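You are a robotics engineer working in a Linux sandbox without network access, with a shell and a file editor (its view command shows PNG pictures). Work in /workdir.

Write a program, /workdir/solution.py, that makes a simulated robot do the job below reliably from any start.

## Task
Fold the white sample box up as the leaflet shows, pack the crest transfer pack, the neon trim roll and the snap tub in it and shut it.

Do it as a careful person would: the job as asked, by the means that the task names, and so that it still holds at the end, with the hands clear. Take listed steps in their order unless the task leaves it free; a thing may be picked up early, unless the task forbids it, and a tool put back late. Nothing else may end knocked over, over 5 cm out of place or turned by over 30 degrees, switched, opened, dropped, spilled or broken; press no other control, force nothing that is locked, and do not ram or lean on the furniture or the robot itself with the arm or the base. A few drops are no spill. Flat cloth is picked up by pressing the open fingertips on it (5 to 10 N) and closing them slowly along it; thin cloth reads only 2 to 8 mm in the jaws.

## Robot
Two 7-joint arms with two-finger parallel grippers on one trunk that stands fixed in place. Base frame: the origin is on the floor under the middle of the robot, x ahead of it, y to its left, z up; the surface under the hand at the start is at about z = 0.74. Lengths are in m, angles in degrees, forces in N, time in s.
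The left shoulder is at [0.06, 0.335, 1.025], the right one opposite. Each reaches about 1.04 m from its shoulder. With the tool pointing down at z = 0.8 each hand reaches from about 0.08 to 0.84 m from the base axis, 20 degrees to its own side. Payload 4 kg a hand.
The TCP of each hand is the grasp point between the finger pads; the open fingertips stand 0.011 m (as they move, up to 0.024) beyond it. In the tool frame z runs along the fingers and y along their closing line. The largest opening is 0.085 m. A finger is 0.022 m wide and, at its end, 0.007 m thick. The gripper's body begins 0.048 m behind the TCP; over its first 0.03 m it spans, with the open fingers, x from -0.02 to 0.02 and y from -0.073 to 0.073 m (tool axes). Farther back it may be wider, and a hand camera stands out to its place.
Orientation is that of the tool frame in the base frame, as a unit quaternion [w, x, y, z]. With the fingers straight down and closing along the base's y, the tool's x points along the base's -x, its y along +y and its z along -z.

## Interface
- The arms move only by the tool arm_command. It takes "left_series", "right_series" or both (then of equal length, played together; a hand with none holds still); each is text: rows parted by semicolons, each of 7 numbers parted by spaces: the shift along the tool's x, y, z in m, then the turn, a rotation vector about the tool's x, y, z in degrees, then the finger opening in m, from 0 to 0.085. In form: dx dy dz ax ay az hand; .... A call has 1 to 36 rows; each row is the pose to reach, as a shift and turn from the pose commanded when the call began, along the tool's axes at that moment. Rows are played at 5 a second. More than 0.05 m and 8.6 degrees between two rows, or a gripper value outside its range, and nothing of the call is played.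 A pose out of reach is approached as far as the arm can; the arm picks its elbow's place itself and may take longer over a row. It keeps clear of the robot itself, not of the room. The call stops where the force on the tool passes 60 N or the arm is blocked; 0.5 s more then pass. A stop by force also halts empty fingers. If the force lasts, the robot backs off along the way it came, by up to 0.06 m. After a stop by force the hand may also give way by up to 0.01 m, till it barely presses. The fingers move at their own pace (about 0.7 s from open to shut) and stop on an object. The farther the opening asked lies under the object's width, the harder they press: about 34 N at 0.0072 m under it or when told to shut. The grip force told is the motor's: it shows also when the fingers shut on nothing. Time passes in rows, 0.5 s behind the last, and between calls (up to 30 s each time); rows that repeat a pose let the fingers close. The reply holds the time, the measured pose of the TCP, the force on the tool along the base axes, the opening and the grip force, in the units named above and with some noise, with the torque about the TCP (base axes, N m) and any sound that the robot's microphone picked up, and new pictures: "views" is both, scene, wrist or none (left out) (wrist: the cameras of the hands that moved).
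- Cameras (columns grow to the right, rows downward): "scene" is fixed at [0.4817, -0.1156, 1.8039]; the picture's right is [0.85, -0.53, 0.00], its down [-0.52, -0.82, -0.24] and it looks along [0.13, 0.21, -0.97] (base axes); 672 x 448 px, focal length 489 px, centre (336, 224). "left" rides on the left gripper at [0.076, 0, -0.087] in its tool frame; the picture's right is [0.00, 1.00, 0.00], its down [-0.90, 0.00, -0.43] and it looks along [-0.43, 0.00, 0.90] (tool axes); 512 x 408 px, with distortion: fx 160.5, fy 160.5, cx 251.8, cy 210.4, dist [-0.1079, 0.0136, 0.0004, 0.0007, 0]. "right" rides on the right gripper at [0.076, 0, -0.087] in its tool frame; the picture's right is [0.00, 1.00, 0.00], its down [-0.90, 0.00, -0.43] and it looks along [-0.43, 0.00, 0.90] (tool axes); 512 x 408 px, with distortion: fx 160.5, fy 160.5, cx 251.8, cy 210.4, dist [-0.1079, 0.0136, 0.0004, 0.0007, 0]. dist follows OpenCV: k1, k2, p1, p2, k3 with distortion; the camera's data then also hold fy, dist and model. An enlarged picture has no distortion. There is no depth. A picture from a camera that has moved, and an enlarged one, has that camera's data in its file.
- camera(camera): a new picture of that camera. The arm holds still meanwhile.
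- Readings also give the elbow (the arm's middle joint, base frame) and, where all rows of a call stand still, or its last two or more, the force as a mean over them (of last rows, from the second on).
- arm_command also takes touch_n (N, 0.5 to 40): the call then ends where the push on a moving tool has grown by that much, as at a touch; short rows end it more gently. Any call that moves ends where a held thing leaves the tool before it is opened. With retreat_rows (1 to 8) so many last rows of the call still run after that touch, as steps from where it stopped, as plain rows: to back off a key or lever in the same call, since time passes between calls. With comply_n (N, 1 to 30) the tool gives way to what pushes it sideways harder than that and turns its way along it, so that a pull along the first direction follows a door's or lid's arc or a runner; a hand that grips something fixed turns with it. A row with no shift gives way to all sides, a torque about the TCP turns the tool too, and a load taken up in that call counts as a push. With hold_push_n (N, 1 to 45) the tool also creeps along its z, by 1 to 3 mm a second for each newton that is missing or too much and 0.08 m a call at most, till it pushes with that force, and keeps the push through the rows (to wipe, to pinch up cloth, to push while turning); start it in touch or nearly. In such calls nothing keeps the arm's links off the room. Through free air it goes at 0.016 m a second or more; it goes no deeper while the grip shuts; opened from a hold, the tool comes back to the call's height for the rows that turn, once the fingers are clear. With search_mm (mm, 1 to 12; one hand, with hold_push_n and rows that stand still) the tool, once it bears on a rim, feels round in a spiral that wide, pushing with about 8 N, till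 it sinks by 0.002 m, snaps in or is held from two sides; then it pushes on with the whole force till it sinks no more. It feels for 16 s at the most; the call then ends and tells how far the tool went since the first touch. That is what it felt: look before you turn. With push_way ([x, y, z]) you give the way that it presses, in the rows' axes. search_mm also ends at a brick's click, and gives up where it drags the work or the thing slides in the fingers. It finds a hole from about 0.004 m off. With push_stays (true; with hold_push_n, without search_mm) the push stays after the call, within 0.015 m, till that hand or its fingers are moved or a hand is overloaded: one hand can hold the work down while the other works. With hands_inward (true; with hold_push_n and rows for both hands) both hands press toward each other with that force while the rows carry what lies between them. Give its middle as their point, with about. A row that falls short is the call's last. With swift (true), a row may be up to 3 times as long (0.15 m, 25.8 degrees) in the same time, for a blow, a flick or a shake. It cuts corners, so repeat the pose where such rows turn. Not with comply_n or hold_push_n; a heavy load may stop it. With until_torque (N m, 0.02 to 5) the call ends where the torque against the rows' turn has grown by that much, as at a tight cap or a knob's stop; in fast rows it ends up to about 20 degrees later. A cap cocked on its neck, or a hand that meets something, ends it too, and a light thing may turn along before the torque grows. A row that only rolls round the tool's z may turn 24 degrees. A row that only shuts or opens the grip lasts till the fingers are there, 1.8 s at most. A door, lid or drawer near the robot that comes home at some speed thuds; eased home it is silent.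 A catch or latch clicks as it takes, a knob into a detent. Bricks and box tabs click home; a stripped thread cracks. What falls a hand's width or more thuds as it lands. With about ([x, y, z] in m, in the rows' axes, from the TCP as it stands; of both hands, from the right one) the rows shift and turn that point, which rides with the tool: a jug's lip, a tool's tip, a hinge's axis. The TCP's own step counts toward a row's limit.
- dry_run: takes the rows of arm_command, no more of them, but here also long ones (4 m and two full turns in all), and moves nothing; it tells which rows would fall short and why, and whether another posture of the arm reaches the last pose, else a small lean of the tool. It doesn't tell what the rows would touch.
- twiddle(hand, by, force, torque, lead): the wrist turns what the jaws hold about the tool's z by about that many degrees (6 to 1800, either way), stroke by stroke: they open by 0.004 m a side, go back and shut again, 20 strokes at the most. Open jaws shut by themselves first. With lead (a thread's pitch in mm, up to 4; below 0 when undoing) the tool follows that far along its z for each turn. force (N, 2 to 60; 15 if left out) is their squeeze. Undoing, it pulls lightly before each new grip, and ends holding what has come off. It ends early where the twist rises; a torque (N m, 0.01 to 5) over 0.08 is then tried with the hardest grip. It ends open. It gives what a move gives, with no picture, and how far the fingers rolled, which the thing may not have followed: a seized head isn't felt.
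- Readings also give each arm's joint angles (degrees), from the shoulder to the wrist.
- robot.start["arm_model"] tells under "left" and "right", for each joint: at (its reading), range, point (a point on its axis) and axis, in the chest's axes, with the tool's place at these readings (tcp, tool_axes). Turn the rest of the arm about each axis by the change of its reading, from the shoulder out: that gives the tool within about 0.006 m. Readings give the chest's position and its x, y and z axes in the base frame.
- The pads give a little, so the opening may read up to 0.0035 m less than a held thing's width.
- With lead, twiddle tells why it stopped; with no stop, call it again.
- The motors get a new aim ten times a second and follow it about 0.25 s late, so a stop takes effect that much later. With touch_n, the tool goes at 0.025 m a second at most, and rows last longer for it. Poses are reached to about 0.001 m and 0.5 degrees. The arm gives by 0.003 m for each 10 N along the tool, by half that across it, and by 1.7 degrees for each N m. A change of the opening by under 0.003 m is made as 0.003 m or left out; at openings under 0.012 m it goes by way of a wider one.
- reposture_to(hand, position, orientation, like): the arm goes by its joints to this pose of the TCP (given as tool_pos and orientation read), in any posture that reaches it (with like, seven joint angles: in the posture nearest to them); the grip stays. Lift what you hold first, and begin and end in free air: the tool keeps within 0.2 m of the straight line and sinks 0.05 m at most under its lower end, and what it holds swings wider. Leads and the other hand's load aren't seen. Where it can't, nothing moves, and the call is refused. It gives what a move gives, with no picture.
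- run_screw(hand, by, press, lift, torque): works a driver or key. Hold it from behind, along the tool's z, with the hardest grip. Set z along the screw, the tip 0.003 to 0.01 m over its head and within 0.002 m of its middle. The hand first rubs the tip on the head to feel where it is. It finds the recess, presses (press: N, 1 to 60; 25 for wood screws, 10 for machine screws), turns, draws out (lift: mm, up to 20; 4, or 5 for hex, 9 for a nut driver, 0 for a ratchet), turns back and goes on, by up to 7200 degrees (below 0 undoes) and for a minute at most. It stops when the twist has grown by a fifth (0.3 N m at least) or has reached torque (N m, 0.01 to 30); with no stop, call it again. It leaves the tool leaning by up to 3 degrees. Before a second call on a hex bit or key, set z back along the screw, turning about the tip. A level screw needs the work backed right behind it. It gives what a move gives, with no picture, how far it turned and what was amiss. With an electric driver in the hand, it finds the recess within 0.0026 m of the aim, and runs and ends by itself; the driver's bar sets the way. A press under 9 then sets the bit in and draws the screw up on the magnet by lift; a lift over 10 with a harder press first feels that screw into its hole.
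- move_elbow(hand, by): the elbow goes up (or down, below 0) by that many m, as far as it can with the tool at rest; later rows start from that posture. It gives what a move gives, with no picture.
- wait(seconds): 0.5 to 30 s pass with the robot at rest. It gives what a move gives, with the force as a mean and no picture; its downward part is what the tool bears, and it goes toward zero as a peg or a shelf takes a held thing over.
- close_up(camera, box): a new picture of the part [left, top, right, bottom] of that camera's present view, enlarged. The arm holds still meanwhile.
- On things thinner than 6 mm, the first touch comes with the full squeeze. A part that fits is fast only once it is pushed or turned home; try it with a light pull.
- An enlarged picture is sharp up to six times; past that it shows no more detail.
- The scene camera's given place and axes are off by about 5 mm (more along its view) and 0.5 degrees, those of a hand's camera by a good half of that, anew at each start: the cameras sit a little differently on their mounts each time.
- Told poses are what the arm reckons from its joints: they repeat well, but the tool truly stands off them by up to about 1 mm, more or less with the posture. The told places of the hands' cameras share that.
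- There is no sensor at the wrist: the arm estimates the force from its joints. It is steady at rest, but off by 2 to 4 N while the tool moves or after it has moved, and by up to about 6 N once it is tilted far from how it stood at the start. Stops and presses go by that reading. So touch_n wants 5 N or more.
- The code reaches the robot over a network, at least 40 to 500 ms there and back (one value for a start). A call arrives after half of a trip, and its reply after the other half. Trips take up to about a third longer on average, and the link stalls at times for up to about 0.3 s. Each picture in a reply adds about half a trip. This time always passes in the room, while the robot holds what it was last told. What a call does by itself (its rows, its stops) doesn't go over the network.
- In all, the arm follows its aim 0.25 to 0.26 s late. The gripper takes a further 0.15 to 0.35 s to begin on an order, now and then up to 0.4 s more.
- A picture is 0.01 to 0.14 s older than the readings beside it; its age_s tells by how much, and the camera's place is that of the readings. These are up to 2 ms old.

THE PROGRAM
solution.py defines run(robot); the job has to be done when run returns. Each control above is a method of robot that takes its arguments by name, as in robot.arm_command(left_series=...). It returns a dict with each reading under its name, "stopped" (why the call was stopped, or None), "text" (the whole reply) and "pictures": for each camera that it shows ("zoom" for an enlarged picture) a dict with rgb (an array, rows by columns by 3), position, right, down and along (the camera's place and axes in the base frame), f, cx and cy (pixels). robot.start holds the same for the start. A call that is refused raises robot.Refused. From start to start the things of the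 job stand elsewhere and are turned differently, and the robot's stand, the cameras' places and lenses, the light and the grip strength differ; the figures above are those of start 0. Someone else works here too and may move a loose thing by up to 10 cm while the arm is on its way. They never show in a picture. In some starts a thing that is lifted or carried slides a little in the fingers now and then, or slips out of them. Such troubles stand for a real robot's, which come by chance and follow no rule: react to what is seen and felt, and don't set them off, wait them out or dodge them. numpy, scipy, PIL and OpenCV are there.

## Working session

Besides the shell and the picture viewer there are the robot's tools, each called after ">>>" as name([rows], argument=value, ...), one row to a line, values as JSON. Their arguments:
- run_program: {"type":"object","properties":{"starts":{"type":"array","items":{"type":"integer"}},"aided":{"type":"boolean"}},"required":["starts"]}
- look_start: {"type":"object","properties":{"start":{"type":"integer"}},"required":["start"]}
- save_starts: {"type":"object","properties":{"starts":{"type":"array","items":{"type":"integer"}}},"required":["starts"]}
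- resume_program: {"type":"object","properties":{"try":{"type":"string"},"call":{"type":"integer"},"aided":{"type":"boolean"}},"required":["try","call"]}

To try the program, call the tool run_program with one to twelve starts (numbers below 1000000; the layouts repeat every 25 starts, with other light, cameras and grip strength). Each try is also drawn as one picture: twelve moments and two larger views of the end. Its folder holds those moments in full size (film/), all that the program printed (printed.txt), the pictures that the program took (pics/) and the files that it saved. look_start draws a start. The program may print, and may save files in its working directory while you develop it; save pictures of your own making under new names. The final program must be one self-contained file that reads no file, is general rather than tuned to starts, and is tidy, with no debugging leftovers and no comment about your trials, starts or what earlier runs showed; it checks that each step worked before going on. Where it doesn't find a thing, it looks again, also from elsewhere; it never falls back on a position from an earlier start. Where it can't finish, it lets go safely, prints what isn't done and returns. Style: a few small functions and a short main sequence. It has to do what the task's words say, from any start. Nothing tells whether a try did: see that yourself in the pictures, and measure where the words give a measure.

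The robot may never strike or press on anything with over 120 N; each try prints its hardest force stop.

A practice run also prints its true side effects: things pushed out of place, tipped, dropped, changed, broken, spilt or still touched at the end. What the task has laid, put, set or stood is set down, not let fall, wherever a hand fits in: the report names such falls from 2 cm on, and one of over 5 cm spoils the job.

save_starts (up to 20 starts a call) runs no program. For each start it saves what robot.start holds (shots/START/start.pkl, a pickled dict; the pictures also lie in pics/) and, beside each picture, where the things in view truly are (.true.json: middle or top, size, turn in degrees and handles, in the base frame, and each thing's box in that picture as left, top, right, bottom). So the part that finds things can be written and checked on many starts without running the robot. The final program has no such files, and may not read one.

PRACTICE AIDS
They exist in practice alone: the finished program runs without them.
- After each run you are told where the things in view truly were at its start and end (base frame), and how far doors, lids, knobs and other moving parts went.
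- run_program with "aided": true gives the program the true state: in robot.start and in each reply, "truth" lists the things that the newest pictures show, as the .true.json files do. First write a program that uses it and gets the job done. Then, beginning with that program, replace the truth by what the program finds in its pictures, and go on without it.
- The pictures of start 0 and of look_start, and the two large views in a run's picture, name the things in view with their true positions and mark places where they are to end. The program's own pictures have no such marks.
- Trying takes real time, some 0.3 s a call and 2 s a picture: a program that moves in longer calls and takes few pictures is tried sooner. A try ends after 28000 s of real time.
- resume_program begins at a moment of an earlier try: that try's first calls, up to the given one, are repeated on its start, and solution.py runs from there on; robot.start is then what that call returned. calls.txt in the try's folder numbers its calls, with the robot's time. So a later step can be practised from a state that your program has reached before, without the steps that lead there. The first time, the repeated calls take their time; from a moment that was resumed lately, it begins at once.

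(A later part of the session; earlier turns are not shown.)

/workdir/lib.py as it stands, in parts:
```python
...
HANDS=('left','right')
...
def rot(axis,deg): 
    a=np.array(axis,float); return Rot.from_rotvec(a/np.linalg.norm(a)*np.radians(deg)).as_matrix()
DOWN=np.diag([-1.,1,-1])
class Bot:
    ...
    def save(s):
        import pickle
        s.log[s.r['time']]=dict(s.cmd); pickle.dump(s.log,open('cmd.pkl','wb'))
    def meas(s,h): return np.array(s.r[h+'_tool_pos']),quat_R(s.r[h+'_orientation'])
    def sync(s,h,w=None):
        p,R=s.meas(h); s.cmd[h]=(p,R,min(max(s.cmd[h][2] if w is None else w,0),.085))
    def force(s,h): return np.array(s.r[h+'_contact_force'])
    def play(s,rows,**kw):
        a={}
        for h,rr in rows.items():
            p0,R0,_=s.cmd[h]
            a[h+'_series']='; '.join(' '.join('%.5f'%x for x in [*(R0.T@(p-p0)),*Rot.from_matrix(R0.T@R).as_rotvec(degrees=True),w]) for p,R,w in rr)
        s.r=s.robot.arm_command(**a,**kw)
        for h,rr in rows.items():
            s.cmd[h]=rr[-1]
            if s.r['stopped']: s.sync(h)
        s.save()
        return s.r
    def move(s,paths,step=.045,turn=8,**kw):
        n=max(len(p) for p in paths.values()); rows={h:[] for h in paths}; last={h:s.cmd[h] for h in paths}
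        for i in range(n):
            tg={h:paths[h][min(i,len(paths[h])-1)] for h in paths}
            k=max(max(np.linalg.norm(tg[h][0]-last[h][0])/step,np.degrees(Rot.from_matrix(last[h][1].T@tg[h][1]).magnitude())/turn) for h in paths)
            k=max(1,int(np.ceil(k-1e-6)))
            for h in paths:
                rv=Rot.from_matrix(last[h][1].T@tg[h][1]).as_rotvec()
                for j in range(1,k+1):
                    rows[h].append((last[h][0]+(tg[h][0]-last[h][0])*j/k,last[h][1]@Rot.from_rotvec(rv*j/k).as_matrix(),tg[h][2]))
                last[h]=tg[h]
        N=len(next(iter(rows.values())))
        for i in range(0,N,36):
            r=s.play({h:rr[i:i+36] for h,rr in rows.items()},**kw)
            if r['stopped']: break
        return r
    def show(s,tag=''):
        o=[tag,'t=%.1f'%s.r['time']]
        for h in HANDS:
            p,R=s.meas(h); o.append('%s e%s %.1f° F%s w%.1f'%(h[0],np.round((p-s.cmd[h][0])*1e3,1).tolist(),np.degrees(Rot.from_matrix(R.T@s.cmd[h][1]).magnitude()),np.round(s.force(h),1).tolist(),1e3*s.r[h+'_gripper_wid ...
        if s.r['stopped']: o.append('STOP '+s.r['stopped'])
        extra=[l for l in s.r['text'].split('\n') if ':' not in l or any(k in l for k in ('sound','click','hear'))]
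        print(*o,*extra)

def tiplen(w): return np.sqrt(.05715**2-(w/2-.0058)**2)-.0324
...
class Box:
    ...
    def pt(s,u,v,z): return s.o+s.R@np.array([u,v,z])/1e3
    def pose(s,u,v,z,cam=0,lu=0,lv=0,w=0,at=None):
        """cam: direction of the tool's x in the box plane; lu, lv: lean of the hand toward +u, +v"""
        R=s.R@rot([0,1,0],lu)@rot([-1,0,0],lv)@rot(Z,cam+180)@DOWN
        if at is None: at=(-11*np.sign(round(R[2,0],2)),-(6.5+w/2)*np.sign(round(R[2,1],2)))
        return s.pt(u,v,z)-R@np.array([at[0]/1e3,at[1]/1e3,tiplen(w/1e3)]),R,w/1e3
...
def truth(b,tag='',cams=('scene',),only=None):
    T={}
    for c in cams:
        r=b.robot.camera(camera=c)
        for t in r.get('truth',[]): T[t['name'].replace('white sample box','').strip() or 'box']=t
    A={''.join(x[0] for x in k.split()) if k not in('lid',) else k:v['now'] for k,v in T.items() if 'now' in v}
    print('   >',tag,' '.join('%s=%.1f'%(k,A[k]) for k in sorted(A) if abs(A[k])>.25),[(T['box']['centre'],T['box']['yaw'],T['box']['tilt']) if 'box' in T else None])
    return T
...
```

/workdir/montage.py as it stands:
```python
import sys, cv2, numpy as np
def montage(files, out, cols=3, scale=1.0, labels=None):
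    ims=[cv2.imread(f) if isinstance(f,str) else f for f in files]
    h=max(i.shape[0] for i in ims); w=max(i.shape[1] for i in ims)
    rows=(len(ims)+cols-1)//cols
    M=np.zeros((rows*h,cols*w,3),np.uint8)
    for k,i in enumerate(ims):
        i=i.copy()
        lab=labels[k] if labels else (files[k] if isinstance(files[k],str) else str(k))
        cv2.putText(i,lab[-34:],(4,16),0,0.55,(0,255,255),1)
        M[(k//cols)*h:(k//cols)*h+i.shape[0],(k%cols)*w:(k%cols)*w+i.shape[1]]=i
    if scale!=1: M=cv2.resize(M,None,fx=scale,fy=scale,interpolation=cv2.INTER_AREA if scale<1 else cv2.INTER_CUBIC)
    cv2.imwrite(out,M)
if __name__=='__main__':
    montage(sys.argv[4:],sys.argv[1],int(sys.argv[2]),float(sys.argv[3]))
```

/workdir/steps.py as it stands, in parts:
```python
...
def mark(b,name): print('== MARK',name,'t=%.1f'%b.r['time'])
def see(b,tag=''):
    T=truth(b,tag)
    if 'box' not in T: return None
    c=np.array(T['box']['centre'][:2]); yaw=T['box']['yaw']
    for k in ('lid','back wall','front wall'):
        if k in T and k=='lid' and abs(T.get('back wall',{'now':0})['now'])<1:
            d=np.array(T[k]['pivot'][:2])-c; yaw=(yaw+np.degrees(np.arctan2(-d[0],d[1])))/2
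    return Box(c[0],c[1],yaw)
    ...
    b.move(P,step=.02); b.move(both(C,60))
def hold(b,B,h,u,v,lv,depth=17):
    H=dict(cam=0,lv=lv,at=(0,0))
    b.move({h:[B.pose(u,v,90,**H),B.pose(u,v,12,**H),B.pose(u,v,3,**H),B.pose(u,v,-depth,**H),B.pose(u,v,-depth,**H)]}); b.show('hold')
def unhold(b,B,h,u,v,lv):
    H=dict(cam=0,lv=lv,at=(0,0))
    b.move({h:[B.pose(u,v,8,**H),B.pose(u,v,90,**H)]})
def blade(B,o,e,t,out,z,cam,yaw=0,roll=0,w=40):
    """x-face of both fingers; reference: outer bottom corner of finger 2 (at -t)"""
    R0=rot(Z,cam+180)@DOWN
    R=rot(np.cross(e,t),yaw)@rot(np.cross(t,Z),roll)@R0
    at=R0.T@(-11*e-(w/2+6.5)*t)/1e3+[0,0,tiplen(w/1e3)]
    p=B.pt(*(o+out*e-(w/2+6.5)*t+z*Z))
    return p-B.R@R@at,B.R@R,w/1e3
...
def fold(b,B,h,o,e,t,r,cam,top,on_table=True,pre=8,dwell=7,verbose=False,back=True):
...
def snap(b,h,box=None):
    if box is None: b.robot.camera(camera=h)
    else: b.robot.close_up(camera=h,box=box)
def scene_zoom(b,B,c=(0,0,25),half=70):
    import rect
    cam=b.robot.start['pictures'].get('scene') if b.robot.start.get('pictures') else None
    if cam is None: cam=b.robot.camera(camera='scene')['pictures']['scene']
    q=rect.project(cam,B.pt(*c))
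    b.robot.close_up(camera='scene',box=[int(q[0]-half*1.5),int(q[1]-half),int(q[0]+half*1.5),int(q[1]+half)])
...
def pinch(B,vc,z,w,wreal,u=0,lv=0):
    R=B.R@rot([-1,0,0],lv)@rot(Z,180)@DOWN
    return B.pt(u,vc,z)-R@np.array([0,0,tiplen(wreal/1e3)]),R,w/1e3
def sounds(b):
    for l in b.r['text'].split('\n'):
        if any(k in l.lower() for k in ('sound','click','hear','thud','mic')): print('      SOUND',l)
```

```bash
cd /workdir; grep -n "228\.9\|229\.[0-9]" runs/019_start13/calls.txt; python - <<'EOF'
import re
s=open('lib.py').read()
s=s.replace("""        for h,rr in rows.items():
            s.cmd[h]=rr[-1]
            if s.r['stopped']: s.sync(h)
""","""        for h,rr in rows.items(): s.cmd[h]=rr[-1]
        if s.r['stopped']:
            print('STOPTEXT',[l for l in s.r['text'].split('\\n') if 'stop' in l])
            for h in HANDS: s.sync(h)
""")
open('lib.py','w').write(s)
EOF
cat > solution.py <<'EOF'
import os,sys
sys.path.insert(0,'/workdir')
from steps import *
def run(robot):
    b=Bot(robot,'019'); b.sync('left')
    B=see(b)
    h='right'
    b.move({h:[pinch(B,-78,5,26,10)]*3+[pinch(B,-78,70,26,10)]}); truth(b,'released')
    unhold(b,B,'left',0,45,30); b.move({'left':[B.pose(0,260,110,w=40)]})
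    P=lambda z,u=0: B.pose(u,-75,z,at=(0,0))
    b.move({h:[P(70)]*4+[P(54)]})
    for z in (49,46,43):
        b.move({h:[P(z)]*2}); b.show('press %d'%z); truth(b); sounds(b)
    print(b.r['text'])
    b.r=robot.wait(seconds=6)
    b.move({h:[P(90)]}); B=see(b,'pressed'); snap(b,h)
    mark(b,'front done')
    b.move({h:[B.pose(0,100,110,lv=-30)]})
    hold(b,B,h,0,175,-30); B=see(b)
    fold(b,B,'left',(82,225,0),U,V,40.5,0,155,pre=6); B=see(b,'far')
    fold(b,B,'left',(-82,225,0),-U,V,40.5,0,155,on_table=False,pre=4); B=see(b,'near')
    mark(b,'wings')
    fold(b,B,'left',(0,282.6,0),V,U,39.4,90,165,pre=6); B=see(b,'flap')
    mark(b,'flap'); snap(b,'left')
EOF
```

```text
108:108 228.9 s arm_command
109:109 229.1 s camera
```

>>> resume_program(try="019_start13", call=109, aided=true)

```text
start 13: the program ran to its end; ended at 323 s after 44 calls; force stops 0; side effects: sample box lid is still touched; picture: runs/020_start13/film.png
truly, at the start (base frame, m): white sample box middle [0.614, -0.073, 0.741], turned 20.0 degrees; crest transfer pack middle [0.612, 0.337, 0.751], turned 166.0 degrees; white sample box inside top [0.614, -0.071, 0.743], turned 20.0 degrees; neon trim roll middle [0.753, -0.322, 0.752], turned 47.0 degrees; snap tub middle [0.895, -0.268, 0.755], turned -104.0 degrees; white sample box left front ear middle [0.548, -0.212, 0.741], turned to -0.0 degrees (shut 90.0, open 0.0); white sample box inner wall middle [0.67, -0.223, 0.741], turned to 0.0 degrees (shut 90.0, open 0.0); white sample box wall top middle [0.66, -0.198, 0.741], turned to -0.0 degrees (shut 90.0, open 0.0); white sample box front wall middle [0.651, -0.172, 0.741], turned to -0.0 degrees (shut 90.0, open 0.0); white sample box lid middle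 [0.543, 0.121, 0.741], turned to -0.0 degrees (shut 90.0, open 0.0); white sample box lid flap middle [0.51, 0.211, 0.741], turned to 0.0 degrees (shut 90.0, open 0.0); white sample box left lid wing middle [0.448, 0.089, 0.741], turned to 0.0 degrees (shut 90.0, open 0.0); white sample box left side middle [0.511, -0.111, 0.741], turned to 0.0 degrees (shut 90.0, open 0.0); white sample box right lid wing middle [0.636, 0.158, 0.741], turned to 0.0 degrees (shut 90.0, open 0.0); white sample box back wall middle [0.578, 0.026, 0.741], turned to -0.0 degrees (shut 90.0, open 0.0); white sample box left back ear middle [0.474, -0.012, 0.741], turned to 0.0 degrees (shut 90.0, open 0.0)
truly, at the end (base frame, m): white sample box middle [0.57, -0.064, 0.742], turned 0.0 degrees; crest transfer pack middle [0.612, 0.337, 0.751], turned 166.0 degrees; white sample box inside top [0.57, -0.062, 0.743], turned 0.0 degrees; neon trim roll middle [0.753, -0.322, 0.752], turned 47.0 degrees; snap tub middle [0.895, -0.268, 0.755], turned -104.0 degrees; white sample box lid middle [0.57, 0.142, 0.741], turned to 0.0 degrees (shut 90.0, open 0.0); white sample box back wall middle [0.57, 0.042, 0.741], turned to -0.0 degrees (shut 90.0, open 0.0); white sample box right lid wing middle [0.651, 0.145, 0.76], turned to 90.8 degrees (shut 90.0, open 0.0); white sample box left lid wing middle [0.486, 0.145, 0.76], turned to 83.5 degrees (shut 90.0, open 0.0); white sample box lid flap middle [0.57, 0.217, 0.761], turned to 96.0 degrees (shut 90.0, open 0.0); white sample box right back ear middle [0.63, 0.014, 0.766], turned to 89.9 degrees (shut 90.0, open 0.0); white sample box left back ear middle [0.51, 0.014, 0.766], turned to 89.6 degrees (shut 90.0, open 0.0); white sample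 box right side middle [0.657, -0.064, 0.766], turned to 88.7 degrees (shut 90.0, open 0.0); white sample box left side middle [0.483, -0.064, 0.766], turned to 88.7 degrees (shut 90.0, open 0.0); white sample box inner wall middle [0.57, -0.139, 0.767], turned to 98.5 degrees (shut 90.0, open 0.0); white sample box wall top middle [0.57, -0.142, 0.79], turned to 80.6 degrees (shut 90.0, open 0.0)
truly, parts that move: white sample box left front ear turns from 90 (shut) to 0 (open) degrees: -0 at the start, -0 to -0 on the way, -0 at the end; white sample box inner wall turns from 90 (shut) to 0 (open) degrees: 0 at the start, 0 to 107.8 on the way, 98.5 at the end; white sample box wall top turns from 90 (shut) to 0 (open) degrees: -0 at the start, -0 to 96.6 on the way, 80.6 at the end; white sample box front wall turns from 90 (shut) to 0 (open) degrees: -0 at the start, -0 to 90.3 on the way, 89.5 at the end; white sample box lid turns from 90 (shut) to 0 (open) degrees: -0 at the start, -0 to 0.1 on the way, 0 at the end; white sample box lid flap turns from 90 (shut) to 0 (open) degrees: 0 at the start, 0 to 162.7 on the way, 96 at the end; white sample box left lid wing turns from 90 (shut) to 0 (open) degrees: 0 at the start, 0 to 141.3 on the way, 83.5 at the end; white sample box left side turns from 90 (shut) to 0 (open) degrees: 0 at the start, 0 to 90 on the way, 88.7 at the end
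, -0.1] w39.9 r e[-0.3, 1.5, 7.6] 0.3° F[-5.0, -1.1, 13.6] w0.0
   >  fw=90.1 iw=98.5 lbe=89.6 ls=88.8 rbe=89.9 rfe=90.3 rs=88.7 wt=80.5 [([0.563, -0.064, 0.742], 0.0, 0)]
time: 241.3
left_tool_pos: [0.5624, 0.1948, 0.8713]
left_orientation: [0.001, 1.0, 0.001, -0.002]
left_contact_force: [-0.8, -1.7, -0.1]
left_ft_torque: [0.23, -0.17, -0.04]
left_gripper_width: 0.0399
left_grip_force: 0.1
left_joint angles: [-3.0, 42.3, -31.0, 84.8, 23.6, 59.6, -33.6]
left_elbow: [0.3401, 0.3511, 1.3379]
right_tool_pos: [0.5627, -0.1375, 0.8151]
right_orientation: [0.002, 1.0, -0.002, 0.001]
right_contact_force: [-5.0, -1.1, 13.6]
right_ft_torque: [-0.1, -0.18, 0.29]
right_gripper_width: 0.0
right_grip_force: 25.0
right_joint angles: [9.0, 46.9, -21.0, 84.3, 19.6, 52.5, -36.1]
right_elbow: [0.3629, -0.2879, 1.314]
right joints allow a turn about the tool's z of: [200.0, -240.0]
chest position: [-0.0004, 0.0, 1.025]
chest axes: [[1.0, 0.0, 0.0003], [0.0, 1.0, 0.0], [-0.0003, 0.0, 1.0]]
   > pressed fw=89.5 iw=98.5 ls=88.8 rbe=89.9 rfe=89.6 rs=88.8 wt=80.5 [([0.563, -0.064, 0.742], 0.0, 0)]
== MARK front done t=249.5
hold t=254.1 l e[-0.8, -1.3, -1.5] 0.2° F[-0.5, -1.1, 0.3] w39.9 r e[2.0, 1.6, 19.3] 1.0° F[-5.3, -5.4, 25.6] w0.0
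   >  iw=98.5 lbe=89.6 ls=88.8 rbe=89.9 rs=88.8 wt=80.5 [([0.563, -0.063, 0.741], 0.0, 0)]
over t=274.1 l e[1.7, -0.4, -0.0] 0.3° F[4.0, 0.5, 4.8] w39.9 r e[1.0, 2.6, 19.2] 1.0° F[-5.4, -4.8, 25.0] w0.0
   > held iw=98.5 lbe=89.6 ls=88.8 rbe=89.9 rlw=153.2 rs=88.8 wt=80.5 [([0.564, -0.062, 0.742], 0.0, 0)]
   > far iw=98.5 lbe=89.6 ls=88.8 rbe=89.9 rlw=90.8 rs=88.7 wt=80.5 [([0.564, -0.062, 0.742], 0.0, 0)]
over t=295.7 l e[0.1, -1.4, 1.9] 0.4° F[-0.3, 0.1, 5.5] w39.9 r e[8.0, 3.6, 19.2] 1.8° F[0.9, 0.4, 20.9] w0.0
   > held iw=98.5 lbe=89.6 llw=141.3 ls=88.7 rbe=89.9 rlw=90.8 rs=88.7 wt=80.5 [([0.568, -0.062, 0.742], -1.0, 0)]
   > near iw=98.5 lbe=89.6 llw=83.5 ls=88.7 rbe=89.9 rlw=90.8 rs=88.7 wt=80.5 [([0.568, -0.062, 0.742], -1.0, 0)]
== MARK wings t=298.2
STOPTEXT ['stopped in row 7 (left hand): the held thing left the tool; the commanded pose is now the measured one']
over t=319.6 l e[-0.1, 0.1, 0.0] 0.2° F[0.5, 1.1, 3.6] w39.9 r e[0.0, 0.1, 0.0] 0.1° F[-0.8, 0.6, 2.9] w0.0
   > held iw=98.5 lbe=89.6 lf=162.7 llw=83.5 ls=88.7 rbe=89.9 rlw=90.8 rs=88.7 wt=80.6 [([0.57, -0.064, 0.742], 0.0, 0)]
   > flap iw=98.5 lbe=89.6 lf=96.0 llw=83.5 ls=88.7 rbe=89.9 rlw=90.8 rs=88.7 wt=80.6 [([0.57, -0.064, 0.742], 0.0, 0)]
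== MARK flap t=322.0
```

```bash
cd /workdir; cat runs/020_start13/printed.txt | cut -c1-220 | head -60
```

```text
   >  fw=89.9 iw=107.5 lbe=89.6 ls=88.5 rbe=89.9 rfe=89.6 rs=88.5 wt=72.7 [([0.563, -0.064, 0.741], 0.0, 0)]
   > released fw=89.6 iw=102.1 lbe=89.6 ls=88.6 rbe=89.9 rfe=89.6 rs=88.6 wt=76.8 [([0.563, -0.064, 0.741], 0.0, 0)]
press 49 t=238.4 l e[-0.1, -1.1, -2.0] 0.3° F[-0.8, -1.7, -0.1] w39.9 r e[-0.3, 1.0, 2.0] 0.3° F[-1.5, 0.6, 3.7] w0.0
   >  fw=89.5 iw=98.8 lbe=89.6 ls=88.7 rbe=89.9 rfe=89.6 rs=88.7 wt=80.2 [([0.563, -0.064, 0.742], 0.0, 0)]
press 46 t=239.8 l e[-0.2, -1.2, -1.9] 0.3° F[-0.8, -1.8, -0.1] w39.9 r e[-0.3, 1.1, 4.7] 0.3° F[-3.1, -0.1, 8.8] w0.0 heard: click, click
   >  fw=89.5 iw=98.5 lbe=89.6 ls=88.7 rbe=89.9 rfe=89.6 rs=88.7 wt=80.5 [([0.563, -0.064, 0.742], 0.0, 0)]
      SOUND heard: click, click
press 43 t=241.3 l e[-0.6, -1.2, -1.7] 0.3° F[-0.8, -1.7, -0.1] w39.9 r e[-0.3, 1.5, 7.6] 0.3° F[-5.0, -1.1, 13.6] w0.0
   >  fw=90.1 iw=98.5 lbe=89.6 ls=88.8 rbe=89.9 rfe=90.3 rs=88.7 wt=80.5 [([0.563, -0.064, 0.742], 0.0, 0)]
time: 241.3
left_tool_pos: [0.5624, 0.1948, 0.8713]
left_orientation: [0.001, 1.0, 0.001, -0.002]
left_contact_force: [-0.8, -1.7, -0.1]
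left_ft_torque: [0.23, -0.17, -0.04]
left_gripper_width: 0.0399
left_grip_force: 0.1
left_joint angles: [-3.0, 42.3, -31.0, 84.8, 23.6, 59.6, -33.6]
left_elbow: [0.3401, 0.3511, 1.3379]
right_tool_pos: [0.5627, -0.1375, 0.8151]
right_orientation: [0.002, 1.0, -0.002, 0.001]
right_contact_force: [-5.0, -1.1, 13.6]
right_ft_torque: [-0.1, -0.18, 0.29]
right_gripper_width: 0.0
right_grip_force: 25.0
right_joint angles: [9.0, 46.9, -21.0, 84.3, 19.6, 52.5, -36.1]
right_elbow: [0.3629, -0.2879, 1.314]
right joints allow a turn about the tool's z of: [200.0, -240.0]
chest position: [-0.0004, 0.0, 1.025]
chest axes: [[1.0, 0.0, 0.0003], [0.0, 1.0, 0.0], [-0.0003, 0.0, 1.0]]
   > pressed fw=89.5 iw=98.5 ls=88.8 rbe=89.9 rfe=89.6 rs=88.8 wt=80.5 [([0.563, -0.064, 0.742], 0.0, 0)]
== MARK front done t=249.5
hold t=254.1 l e[-0.8, -1.3, -1.5] 0.2° F[-0.5, -1.1, 0.3] w39.9 r e[2.0, 1.6, 19.3] 1.0° F[-5.3, -5.4, 25.6] w0.0
   >  iw=98.5 lbe=89.6 ls=88.8 rbe=89.9 rs=88.8 wt=80.5 [([0.563, -0.063, 0.741], 0.0, 0)]
over t=274.1 l e[1.7, -0.4, -0.0] 0.3° F[4.0, 0.5, 4.8] w39.9 r e[1.0, 2.6, 19.2] 1.0° F[-5.4, -4.8, 25.0] w0.0
   > held iw=98.5 lbe=89.6 ls=88.8 rbe=89.9 rlw=153.2 rs=88.8 wt=80.5 [([0.564, -0.062, 0.742], 0.0, 0)]
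   > far iw=98.5 lbe=89.6 ls=88.8 rbe=89.9 rlw=90.8 rs=88.7 wt=80.5 [([0.564, -0.062, 0.742], 0.0, 0)]
over t=295.7 l e[0.1, -1.4, 1.9] 0.4° F[-0.3, 0.1, 5.5] w39.9 r e[8.0, 3.6, 19.2] 1.8° F[0.9, 0.4, 20.9] w0.0
   > held iw=98.5 lbe=89.6 llw=141.3 ls=88.7 rbe=89.9 rlw=90.8 rs=88.7 wt=80.5 [([0.568, -0.062, 0.742], -1.0, 0)]
   > near iw=98.5 lbe=89.6 llw=83.5 ls=88.7 rbe=89.9 rlw=90.8 rs=88.7 wt=80.5 [([0.568, -0.062, 0.742], -1.0, 0)]
== MARK wings t=298.2
STOPTEXT ['stopped in row 7 (left hand): the held thing left the tool; the commanded pose is now the measured one']
over t=319.6 l e[-0.1, 0.1, 0.0] 0.2° F[0.5, 1.1, 3.6] w39.9 r e[0.0, 0.1, 0.0] 0.1° F[-0.8, 0.6, 2.9] w0.0
   > held iw=98.5 lbe=89.6 lf=162.7 llw=83.5 ls=88.7 rbe=89.9 rlw=90.8 rs=88.7 wt=80.6 [([0.57, -0.064, 0.742], 0.0, 0)]
   > flap iw=98.5 lbe=89.6 lf=96.0 llw=83.5 ls=88.7 rbe=89.9 rlw=90.8 rs=88.7 wt=80.6 [([0.57, -0.064, 0.742], 0.0, 0)]
== MARK flap t=322.0
```

```bash
cd /workdir
tail -2 runs/020_start13/calls.txt
python - <<'EOF'
s=open('lib.py').read()
old=s[s.index("    def play(s,rows,**kw):"):s.index("    def move(s,paths")]
new='''    def play(s,rows,**kw):
        import re
        base=dict(s.cmd)
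        while True:
            a={}
            for h,rr in rows.items():
                p0,R0,_=base[h]
                a[h+'_series']='; '.join(' '.join('%.5f'%x for x in [*(R0.T@(p-p0)),*Rot.from_matrix(R0.T@R).as_rotvec(degrees=True),w]) for p,R,w in rr)
            s.r=s.robot.arm_command(**a,**kw)
            for l in s.r['text'].split('\\n'):
                if l.startswith('heard'): print('   HEARD',l,'t=%.1f'%s.r['time'])
            st=s.r['stopped']
            if st: print('STOPTEXT',[l for l in s.r['text'].split('\\n') if 'stop' in l])
            if st and 'left the tool' in st:
                k=int(re.search(r'row (\\d+)',st).group(1))-1
                n=len(next(iter(rows.values()))); k=min(max(k-1,0),n-1) if k<3 else k-1
                rows={h:(rows[h][k:] if h in rows else [s.cmd[h]]*(n-k)) for h in HANDS}
                base={h:(*s.meas(h),0) for h in HANDS}
                continue
            break
        for h,rr in rows.items(): s.cmd[h]=rr[-1]
        if st:
            for h in HANDS: s.sync(h)
        s.save()
        return s.r
'''
open('lib.py','w').write(s.replace(old,new))
s=open('steps.py').read()
old=s[s.index("def hold("):s.index("def unhold(")]
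new='''def sunk(h,pose,depth):
    p,R,w=pose; d=p-np.array([.06,.335 if h=='left' else -.335,0]); d[2]=0
    return p-depth/1e3*(Z+.33*d/np.linalg.norm(d)),R,w
def hold(b,B,h,u,v,lv,depth=17):
    H=dict(cam=0,lv=lv,at=(0,0))
    b.move({h:[B.pose(u,v,90,**H),B.pose(u,v,12,**H),B.pose(u,v,3,**H)]+[sunk(h,B.pose(u,v,3,**H),depth+3)]*2}); b.show('hold')
'''
open('steps.py','w').write(s.replace(old,new))
EOF
cat > solution.py <<'EOF'
import os,sys
sys.path.insert(0,'/workdir')
from steps import *
def run(robot):
    b=Bot(robot,'020')
    B=see(b)
    F,L='right','left'
    unhold(b,B,F,0,175,-30)
    b.move({F:[pinch(B,-78,90,30,10),pinch(B,-78,15,30,10)]+[pinch(B,-78,15,0,10)]*4}); B=see(b); b.show('pinched')
    fold(b,B,L,(0,81.6,0),V,U,202.5,90,90,pre=4,verbose=True,back=False)
    mark(b,'lid up')
    def K(th,r=125,dz=0):
        t=np.radians(th)
        return blade(B,np.array([0,81.6,0.]),V,U,-r*np.sin(t)+1.5*np.cos(t),49.5+r*np.cos(t)+1.5*np.sin(t)+dz,90)
    b.move({L:[K(t) for t in (0,10,20,30)]},step=.02); b.show('30'); truth(b)
    b.move({F:[pinch(B,-78,15,30,10)]*4+[pinch(B,-78,60,30,10),pinch(B,-260,90,30,10)]}); truth(b,'F away')
    mark(b,'F away')
    for th in (45,55,62,68,72,76,80,84,88,90):
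        b.move({L:[K(th)]},step=.01); b.show(str(th)); truth(b)
        if th in (62,72,80): scene_zoom(b,B)
    b.move({L:[K(90,dz=-5)]*3}); b.show('press'); truth(b)
    b.r=robot.wait(seconds=8)
    b.move({L:[K(90,dz=80)]},step=.01); truth(b,'released'); scene_zoom(b,B)
    b.r=robot.wait(seconds=8); truth(b)
EOF
```

```text
152 322.2 s camera
153 322.6 s camera
```

>>> resume_program(try="020_start13", call=153, aided=true)

```text
start 13: the program ran to its end; ended at 401 s after 49 calls; force stops 0; side effects: none; picture: runs/021_start13/film.png
truly, at the start (base frame, m): white sample box middle [0.614, -0.073, 0.741], turned 20.0 degrees; crest transfer pack middle [0.612, 0.337, 0.751], turned 166.0 degrees; white sample box inside top [0.614, -0.071, 0.743], turned 20.0 degrees; neon trim roll middle [0.753, -0.322, 0.752], turned 47.0 degrees; snap tub middle [0.895, -0.268, 0.755], turned -104.0 degrees; white sample box left front ear middle [0.548, -0.212, 0.741], turned to -0.0 degrees (shut 90.0, open 0.0); white sample box inner wall middle [0.67, -0.223, 0.741], turned to 0.0 degrees (shut 90.0, open 0.0); white sample box wall top middle [0.66, -0.198, 0.741], turned to -0.0 degrees (shut 90.0, open 0.0); white sample box front wall middle [0.651, -0.172, 0.741], turned to -0.0 degrees (shut 90.0, open 0.0); white sample box lid middle [0.543, 0.121, 0.741], turned to -0.0 degrees (shut 90.0, open 0.0); white sample box lid flap middle [0.51, 0.211, 0.741], turned to 0.0 degrees (shut 90.0, open 0.0); white sample box left lid wing middle [0.448, 0.089, 0.741], turned to 0.0 degrees (shut 90.0, open 0.0); white sample box left side middle [0.511, -0.111, 0.741], turned to 0.0 degrees (shut 90.0, open 0.0); white sample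 box right lid wing middle [0.636, 0.158, 0.741], turned to 0.0 degrees (shut 90.0, open 0.0); white sample box back wall middle [0.578, 0.026, 0.741], turned to -0.0 degrees (shut 90.0, open 0.0); white sample box left back ear middle [0.474, -0.012, 0.741], turned to 0.0 degrees (shut 90.0, open 0.0)
truly, at the end (base frame, m): white sample box middle [0.569, -0.062, 0.742], turned 0.0 degrees; crest transfer pack middle [0.612, 0.337, 0.751], turned 166.0 degrees; white sample box inside top [0.569, -0.06, 0.743], turned 0.0 degrees; neon trim roll middle [0.753, -0.322, 0.752], turned 47.0 degrees; snap tub middle [0.895, -0.268, 0.755], turned -104.0 degrees; white sample box wall top middle [0.569, -0.141, 0.79], turned to 80.9 degrees (shut 90.0, open 0.0); white sample box inner wall middle [0.569, -0.137, 0.767], turned to 98.2 degrees (shut 90.0, open 0.0); white sample box front wall middle [0.569, -0.144, 0.766], turned to 89.5 degrees (shut 90.0, open 0.0); white sample box left front ear middle [0.511, -0.14, 0.766], turned to 89.6 degrees (shut 90.0, open 0.0); white sample box right side middle [0.656, -0.062, 0.766], turned to 88.9 degrees (shut 90.0, open 0.0); white sample box left side middle [0.482, -0.062, 0.766], turned to 88.9 degrees (shut 90.0, open 0.0); white sample box right back ear middle [0.629, 0.016, 0.767], turned to 89.8 degrees (shut 90.0, open 0.0); white sample box left back ear middle [0.509, 0.017, 0.767], turned to 89.5 degrees (shut 90.0, open 0.0); white sample box back wall middle [0.569, 0.044, 0.742], turned to -0.9 degrees (shut 90.0, open 0.0); white sample box lid middle [0.57, 0.143, 0.754], turned to 10.3 degrees (shut 90.0, open 0.0); white sample box right lid wing middle [0.652, 0.143, 0.773], turned to 90.8 degrees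 (shut 90.0, open 0.0)
truly, parts that move: white sample box left front ear turns from 90 (shut) to 0 (open) degrees: -0 at the start, -0 to 89.6 on the way, 89.6 at the end; white sample box inner wall turns from 90 (shut) to 0 (open) degrees: 0 at the start, 0 to 107.6 on the way, 98.2 at the end; white sample box wall top turns from 90 (shut) to 0 (open) degrees: -0 at the start, -0 to 80.9 on the way, 80.9 at the end; white sample box front wall turns from 90 (shut) to 0 (open) degrees: -0 at the start, -0 to 90.3 on the way, 89.5 at the end; white sample box lid turns from 90 (shut) to 0 (open) degrees: -0 at the start, -0 to 14.5 on the way, 10.3 at the end; white sample box lid flap turns from 90 (shut) to 0 (open) degrees: 0 at the start, 0 to 162.7 on the way, 95.6 at the end; white sample box left lid wing turns from 90 (shut) to 0 (open) degrees: 0 at the start, 0 to 141.3 on the way, 83.4 at the end; white sample box left side turns from 90 (shut) to 0 (open) degrees: 0 at the start, 0 to 88.9 on the way, 88.9 at the end
, 0.0, 0)]
62 t=366.2 l e[-0.3, 0.6, 0.2] 0.3° F[1.9, 0.9, 2.5] w39.9 r e[-0.3, 0.4, -0.2] 0.3° F[0.2, 1.2, -0.6] w30.4
   >  bw=-0.9 fw=89.5 iw=98.2 lbe=89.5 lid=10.3 ls=88.9 rbe=89.8 rfe=89.6 rlw=90.8 rs=88.9 wt=80.9 [([0.569, -0.062, 0.742], 0.0, 0)]
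68 t=368.4 l e[0.5, 0.0, -0.3] 0.3° F[1.6, -0.3, 2.1] w39.9 r e[-0.4, 0.4, -0.2] 0.3° F[0.3, 1.4, -0.6] w30.4
   >  bw=-0.9 fw=89.5 iw=98.2 lbe=89.5 lfe=89.6 lid=10.3 ls=88.9 rbe=89.8 rfe=89.6 rs=88.9 wt=80.9 [([0.569, -0.062, 0.742], 0.0, 0)]
72 t=369.6 l e[0.2, 0.4, 0.9] 0.2° F[2.3, -0.6, 0.6] w39.9 r e[-0.3, 0.5, -0.1] 0.3° F[0.3, 1.4, -0.6] w30.4
   >  bw=-0.9 fw=89.5 iw=98.2 lbe=89.5 lfe=89.6 lid=10.3 ls=88.9 rbe=89.8 rfe=89.6 rs=88.9 wt=80.9 [([0.569, -0.062, 0.742], 0.0, 0)]
76 t=371.6 l e[0.1, -0.1, 0.4] 0.2° F[1.6, -0.6, 1.0] w39.9 r e[-0.3, 0.5, -0.2] 0.3° F[0.2, 1.3, -0.6] w30.4
   >  bw=-0.9 fw=89.5 iw=98.2 lbe=89.5 lfe=89.6 lid=10.3 ls=88.9 rbe=89.8 rfe=89.6 rs=88.9 wt=80.9 [([0.569, -0.062, 0.742], 0.0, 0)]
80 t=372.8 l e[-0.2, 0.1, 0.6] 0.3° F[2.2, -0.9, 1.0] w39.9 r e[-0.3, 0.4, -0.1] 0.3° F[0.2, 1.3, -0.6] w30.4
   >  bw=-0.9 fw=89.5 iw=98.2 lbe=89.5 lfe=89.6 lid=10.3 ls=88.9 rbe=89.8 rfe=89.6 rs=88.9 wt=80.9 [([0.569, -0.062, 0.742], 0.0, 0)]
84 t=374.8 l e[0.7, -0.1, 0.1] 0.2° F[1.4, -1.0, 1.5] w39.9 r e[-0.3, 0.4, -0.2] 0.3° F[0.4, 1.4, -0.6] w30.4
   >  bw=-0.9 fw=89.5 iw=98.2 lbe=89.5 lfe=89.6 lid=10.3 ls=88.9 rbe=89.8 rfe=89.6 rs=88.9 wt=80.9 [([0.569, -0.062, 0.742], 0.0, 0)]
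88 t=376.1 l e[-0.4, 0.4, 1.1] 0.3° F[1.6, -0.5, 1.0] w39.9 r e[-0.4, 0.4, -0.2] 0.3° F[0.4, 1.4, -0.5] w30.4
   >  bw=-0.9 fw=89.5 iw=98.2 lbe=89.5 lfe=89.6 lid=10.3 ls=88.9 rbe=89.8 rfe=89.6 rs=88.9 wt=80.9 [([0.569, -0.062, 0.742], 0.0, 0)]
90 t=377.4 l e[-0.2, 0.5, 0.1] 0.3° F[1.6, 0.1, 1.7] w39.9 r e[-0.3, 0.4, -0.2] 0.3° F[0.3, 1.4, -0.6] w30.4
   >  bw=-0.9 fw=89.5 iw=98.2 lbe=89.5 lfe=89.6 lid=10.3 ls=88.9 rbe=89.8 rfe=89.6 rs=88.9 wt=80.9 [([0.569, -0.062, 0.742], 0.0, 0)]
press t=379.0 l e[0.2, 0.4, 0.3] 0.3° F[2.7, -0.4, 2.1] w39.9 r e[-0.3, 0.4, -0.1] 0.3° F[0.3, 1.4, -0.6] w30.4
   >  bw=-0.9 fw=89.5 iw=98.2 lbe=89.5 lfe=89.6 lid=10.3 ls=88.9 rbe=89.8 rfe=89.6 rs=88.9 wt=80.9 [([0.569, -0.062, 0.742], 0.0, 0)]
   > released bw=-0.9 fw=89.5 iw=98.2 lbe=89.5 lfe=89.6 lid=10.3 ls=88.9 rbe=89.8 rfe=89.6 rs=88.9 wt=80.9 [([0.569, -0.062, 0.742], 0.0, 0)]
   >  bw=-0.9 fw=89.5 iw=98.2 lbe=89.5 lfe=89.6 lid=10.3 ls=88.9 rbe=89.8 rfe=89.6 rs=88.9 wt=80.9 [([0.569, -0.062, 0.742], 0.0, 0)]
```

```bash
cd /workdir; cat runs/021_start13/printed.txt | cut -c1-220 | head -22;  python montage.py view/m0.png 2 0.8 $(ls runs/021_start13/pics/*zoom.png)
```

```text
   >  iw=98.5 lbe=89.6 lf=96.0 llw=83.5 ls=88.7 rbe=89.9 rlw=90.8 rs=88.7 wt=80.6 [([0.57, -0.064, 0.742], 0.0, 0)]
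   >  fw=89.6 iw=99.6 lbe=89.5 lf=96.0 ls=88.7 rbe=89.8 rfe=89.6 rlw=90.8 rs=88.7 wt=80.9 [([0.57, -0.062, 0.742], 0.0, 0)]
pinched t=328.6 l e[0.2, -0.2, -1.6] 0.3° F[0.5, 0.1, 0.0] w39.9 r e[0.0, 0.8, -1.0] 0.3° F[0.2, 0.8, 0.7] w9.2
up t=355.6 l e[0.5, 0.6, -0.5] 0.3° F[1.6, 1.0, 0.9] w39.9 r e[-0.2, 0.8, -0.7] 0.4° F[0.4, 0.8, -0.6] w9.2
   >  bw=-1.0 fw=90.0 iw=99.6 lbe=89.5 lid=10.2 ls=88.9 rbe=89.8 rfe=89.6 rlw=90.8 rs=88.9 wt=80.9 [([0.569, -0.062, 0.742], 0.0, 0)]
== MARK lid up t=355.6
30 t=358.1 l e[0.0, 0.2, -0.1] 0.2° F[1.7, 0.3, -0.3] w39.9 r e[-0.1, 0.8, -0.7] 0.4° F[0.1, 1.3, -0.9] w9.2
   >  bw=-1.0 fw=90.0 iw=99.6 lbe=89.5 lid=10.2 ls=88.9 rbe=89.8 rfe=89.6 rlw=90.8 rs=88.9 wt=80.9 [([0.569, -0.062, 0.742], 0.0, 0)]
   > F away bw=-0.9 fw=89.5 iw=98.2 lbe=89.5 lid=10.3 ls=88.9 rbe=89.8 rfe=89.6 rlw=90.8 rs=88.9 wt=80.9 [([0.569, -0.062, 0.742], 0.0, 0)]
== MARK F away t=361.1
45 t=363.0 l e[0.0, 0.4, -0.2] 0.3° F[0.8, 1.6, 0.8] w39.9 r e[-0.4, 0.4, -0.1] 0.3° F[0.3, 1.3, -0.6] w30.4
   >  bw=-0.9 fw=89.5 iw=98.2 lbe=89.5 lid=10.3 ls=88.9 rbe=89.8 rfe=89.6 rlw=90.8 rs=88.9 wt=80.9 [([0.569, -0.062, 0.742], 0.0, 0)]
55 t=364.7 l e[0.5, 0.5, 0.3] 0.3° F[1.0, 1.1, 1.1] w39.9 r e[-0.4, 0.4, -0.2] 0.3° F[0.3, 1.2, -0.6] w30.4
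   >  bw=-0.9 fw=89.5 iw=98.2 lbe=89.5 lid=10.3 ls=88.9 rbe=89.8 rfe=89.6 rlw=90.8 rs=88.9 wt=80.9 [([0.569, -0.062, 0.742], 0.0, 0)]
62 t=366.2 l e[-0.3, 0.6, 0.2] 0.3° F[1.9, 0.9, 2.5] w39.9 r e[-0.3, 0.4, -0.2] 0.3° F[0.2, 1.2, -0.6] w30.4
   >  bw=-0.9 fw=89.5 iw=98.2 lbe=89.5 lid=10.3 ls=88.9 rbe=89.8 rfe=89.6 rlw=90.8 rs=88.9 wt=80.9 [([0.569, -0.062, 0.742], 0.0, 0)]
68 t=368.4 l e[0.5, 0.0, -0.3] 0.3° F[1.6, -0.3, 2.1] w39.9 r e[-0.4, 0.4, -0.2] 0.3° F[0.3, 1.4, -0.6] w30.4
   >  bw=-0.9 fw=89.5 iw=98.2 lbe=89.5 lfe=89.6 lid=10.3 ls=88.9 rbe=89.8 rfe=89.6 rs=88.9 wt=80.9 [([0.569, -0.062, 0.742], 0.0, 0)]
72 t=369.6 l e[0.2, 0.4, 0.9] 0.2° F[2.3, -0.6, 0.6] w39.9 r e[-0.3, 0.5, -0.1] 0.3° F[0.3, 1.4, -0.6] w30.4
   >  bw=-0.9 fw=89.5 iw=98.2 lbe=89.5 lfe=89.6 lid=10.3 ls=88.9 rbe=89.8 rfe=89.6 rs=88.9 wt=80.9 [([0.569, -0.062, 0.742], 0.0, 0)]
76 t=371.6 l e[0.1, -0.1, 0.4] 0.2° F[1.6, -0.6, 1.0] w39.9 r e[-0.3, 0.5, -0.2] 0.3° F[0.2, 1.3, -0.6] w30.4
   >  bw=-0.9 fw=89.5 iw=98.2 lbe=89.5 lfe=89.6 lid=10.3 ls=88.9 rbe=89.8 rfe=89.6 rs=88.9 wt=80.9 [([0.569, -0.062, 0.742], 0.0, 0)]
```

View /workdir/view/m0.png

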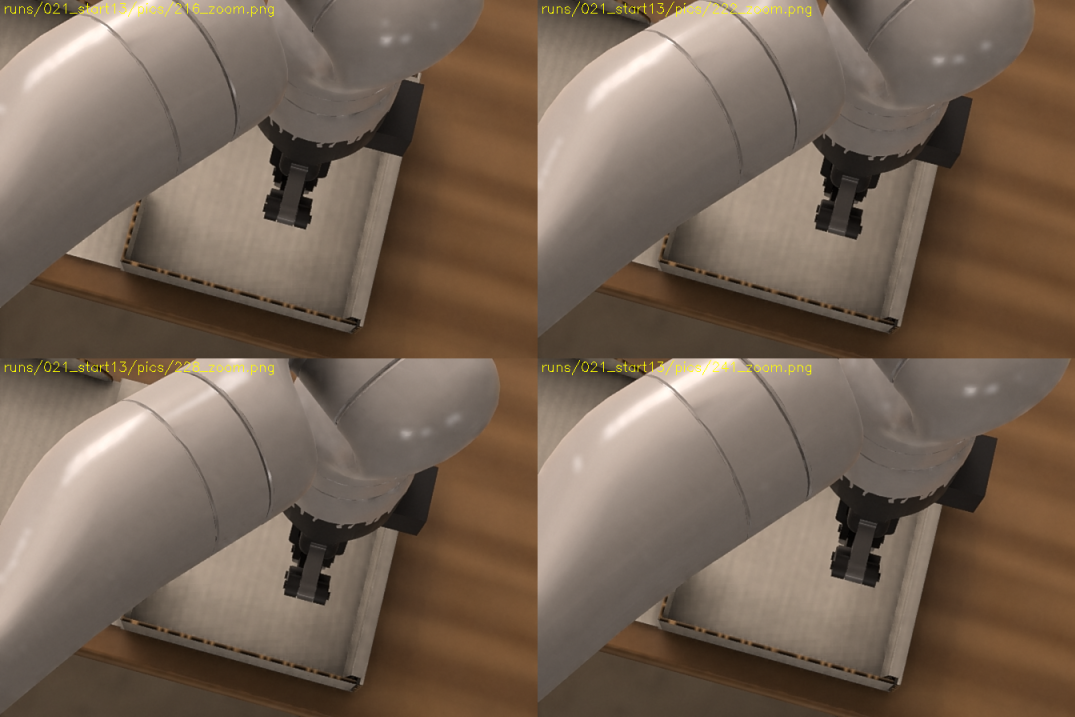

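```bash
cd /workdir; cat >> steps.py <<'EOF'
def tipped(B,u,v,z,lv,w=0,y=0,h=0,wreal=None):
    """y along v, leaning lv; reference: y toward +v, h behind the tip"""
    R=B.R@rot([-1,0,0],lv)@rot(Z,180)@DOWN
    sg=np.sign((B.R@V)@R[:,1])
    return B.pt(u,v,z)-R@np.array([0,sg*y/1e3,tiplen((w if wreal is None else wreal)/1e3)-h/1e3]),R,w/1e3
def lid_up(b,B,L,verbose=False):
    def G(a,w,up=20,r=201):
        t=np.radians(a); return tipped(B,0,81.6+r*np.cos(t)-up*np.sin(t),1.5+r*np.sin(t)+up*np.cos(t),-a,w,wreal=3)
    b.move({L:[G(0,30,90),G(0,30)]+[G(0,0)]*4}); b.show('flap pinched')
    b.move({L:[G(a,0,r=202) for a in np.linspace(0,32,9)[1:]]+[G(32,0,r=202)]*6}); b.show('lifted'); truth(b)
    b.move({L:[G(a,0,r=201) for a in (28,24)]+[G(24,30)]*4+[G(24,30,70)]}); truth(b,'let go')
    def W(a,lv,out=0):
        t=np.radians(a); return tipped(B,0,81.6+202.5*np.cos(t)+out,1.5+202.5*np.sin(t),lv,0,y=-13.5,h=25)
    b.move({L:[W(35,10,70),W(11,40,35),W(11,40,5)]})
    b.move({L:[W(a,40-max(0,a-30)*.5) for a in np.linspace(11,88,18)[1:]]}); b.show('up'); truth(b)
EOF
cat > solution.py <<'EOF'
import os,sys
sys.path.insert(0,'/workdir')
from steps import *
def run(robot):
    b=Bot(robot,'020')
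    B=see(b)
    F,L='right','left'
    unhold(b,B,F,0,175,-30)
    b.move({F:[pinch(B,-78,90,30,10),pinch(B,-78,15,30,10)]+[pinch(B,-78,15,0,10)]*4}); B=see(b); b.show('pinched')
    lid_up(b,B,L)
    mark(b,'lid up')
    def K(th,r=125,dz=0):
        t=np.radians(th)
        return tipped(B,0,81.6-r*np.sin(t)+1.5*np.cos(t),49.5+r*np.cos(t)+1.5*np.sin(t)+dz,20,y=-6.5)
    b.move({L:[K(t) for t in (0,10,20,30)]},step=.02); b.show('30'); truth(b)
    b.move({F:[pinch(B,-78,15,30,10)]*4+[pinch(B,-78,60,30,10),pinch(B,-200,60,30,10),tipped(B,0,-200,60,-50)]}); truth(b,'F away')
    mark(b,'F away')
    for th in (45,55,62,68,72,76,80,84,88,90):
        b.move({L:[K(th)]},step=.01); b.show(str(th)); truth(b,cams=('scene','right') if th in (62,72,80) else ('scene',))
    b.move({L:[K(90,dz=-5)]*3}); b.show('press'); truth(b)
    b.r=robot.wait(seconds=8)
    b.move({L:[K(90,dz=80)]},step=.01); truth(b,'released',cams=('scene','right'))
    b.r=robot.wait(seconds=8); truth(b)
EOF
```

```text
(no output)
```

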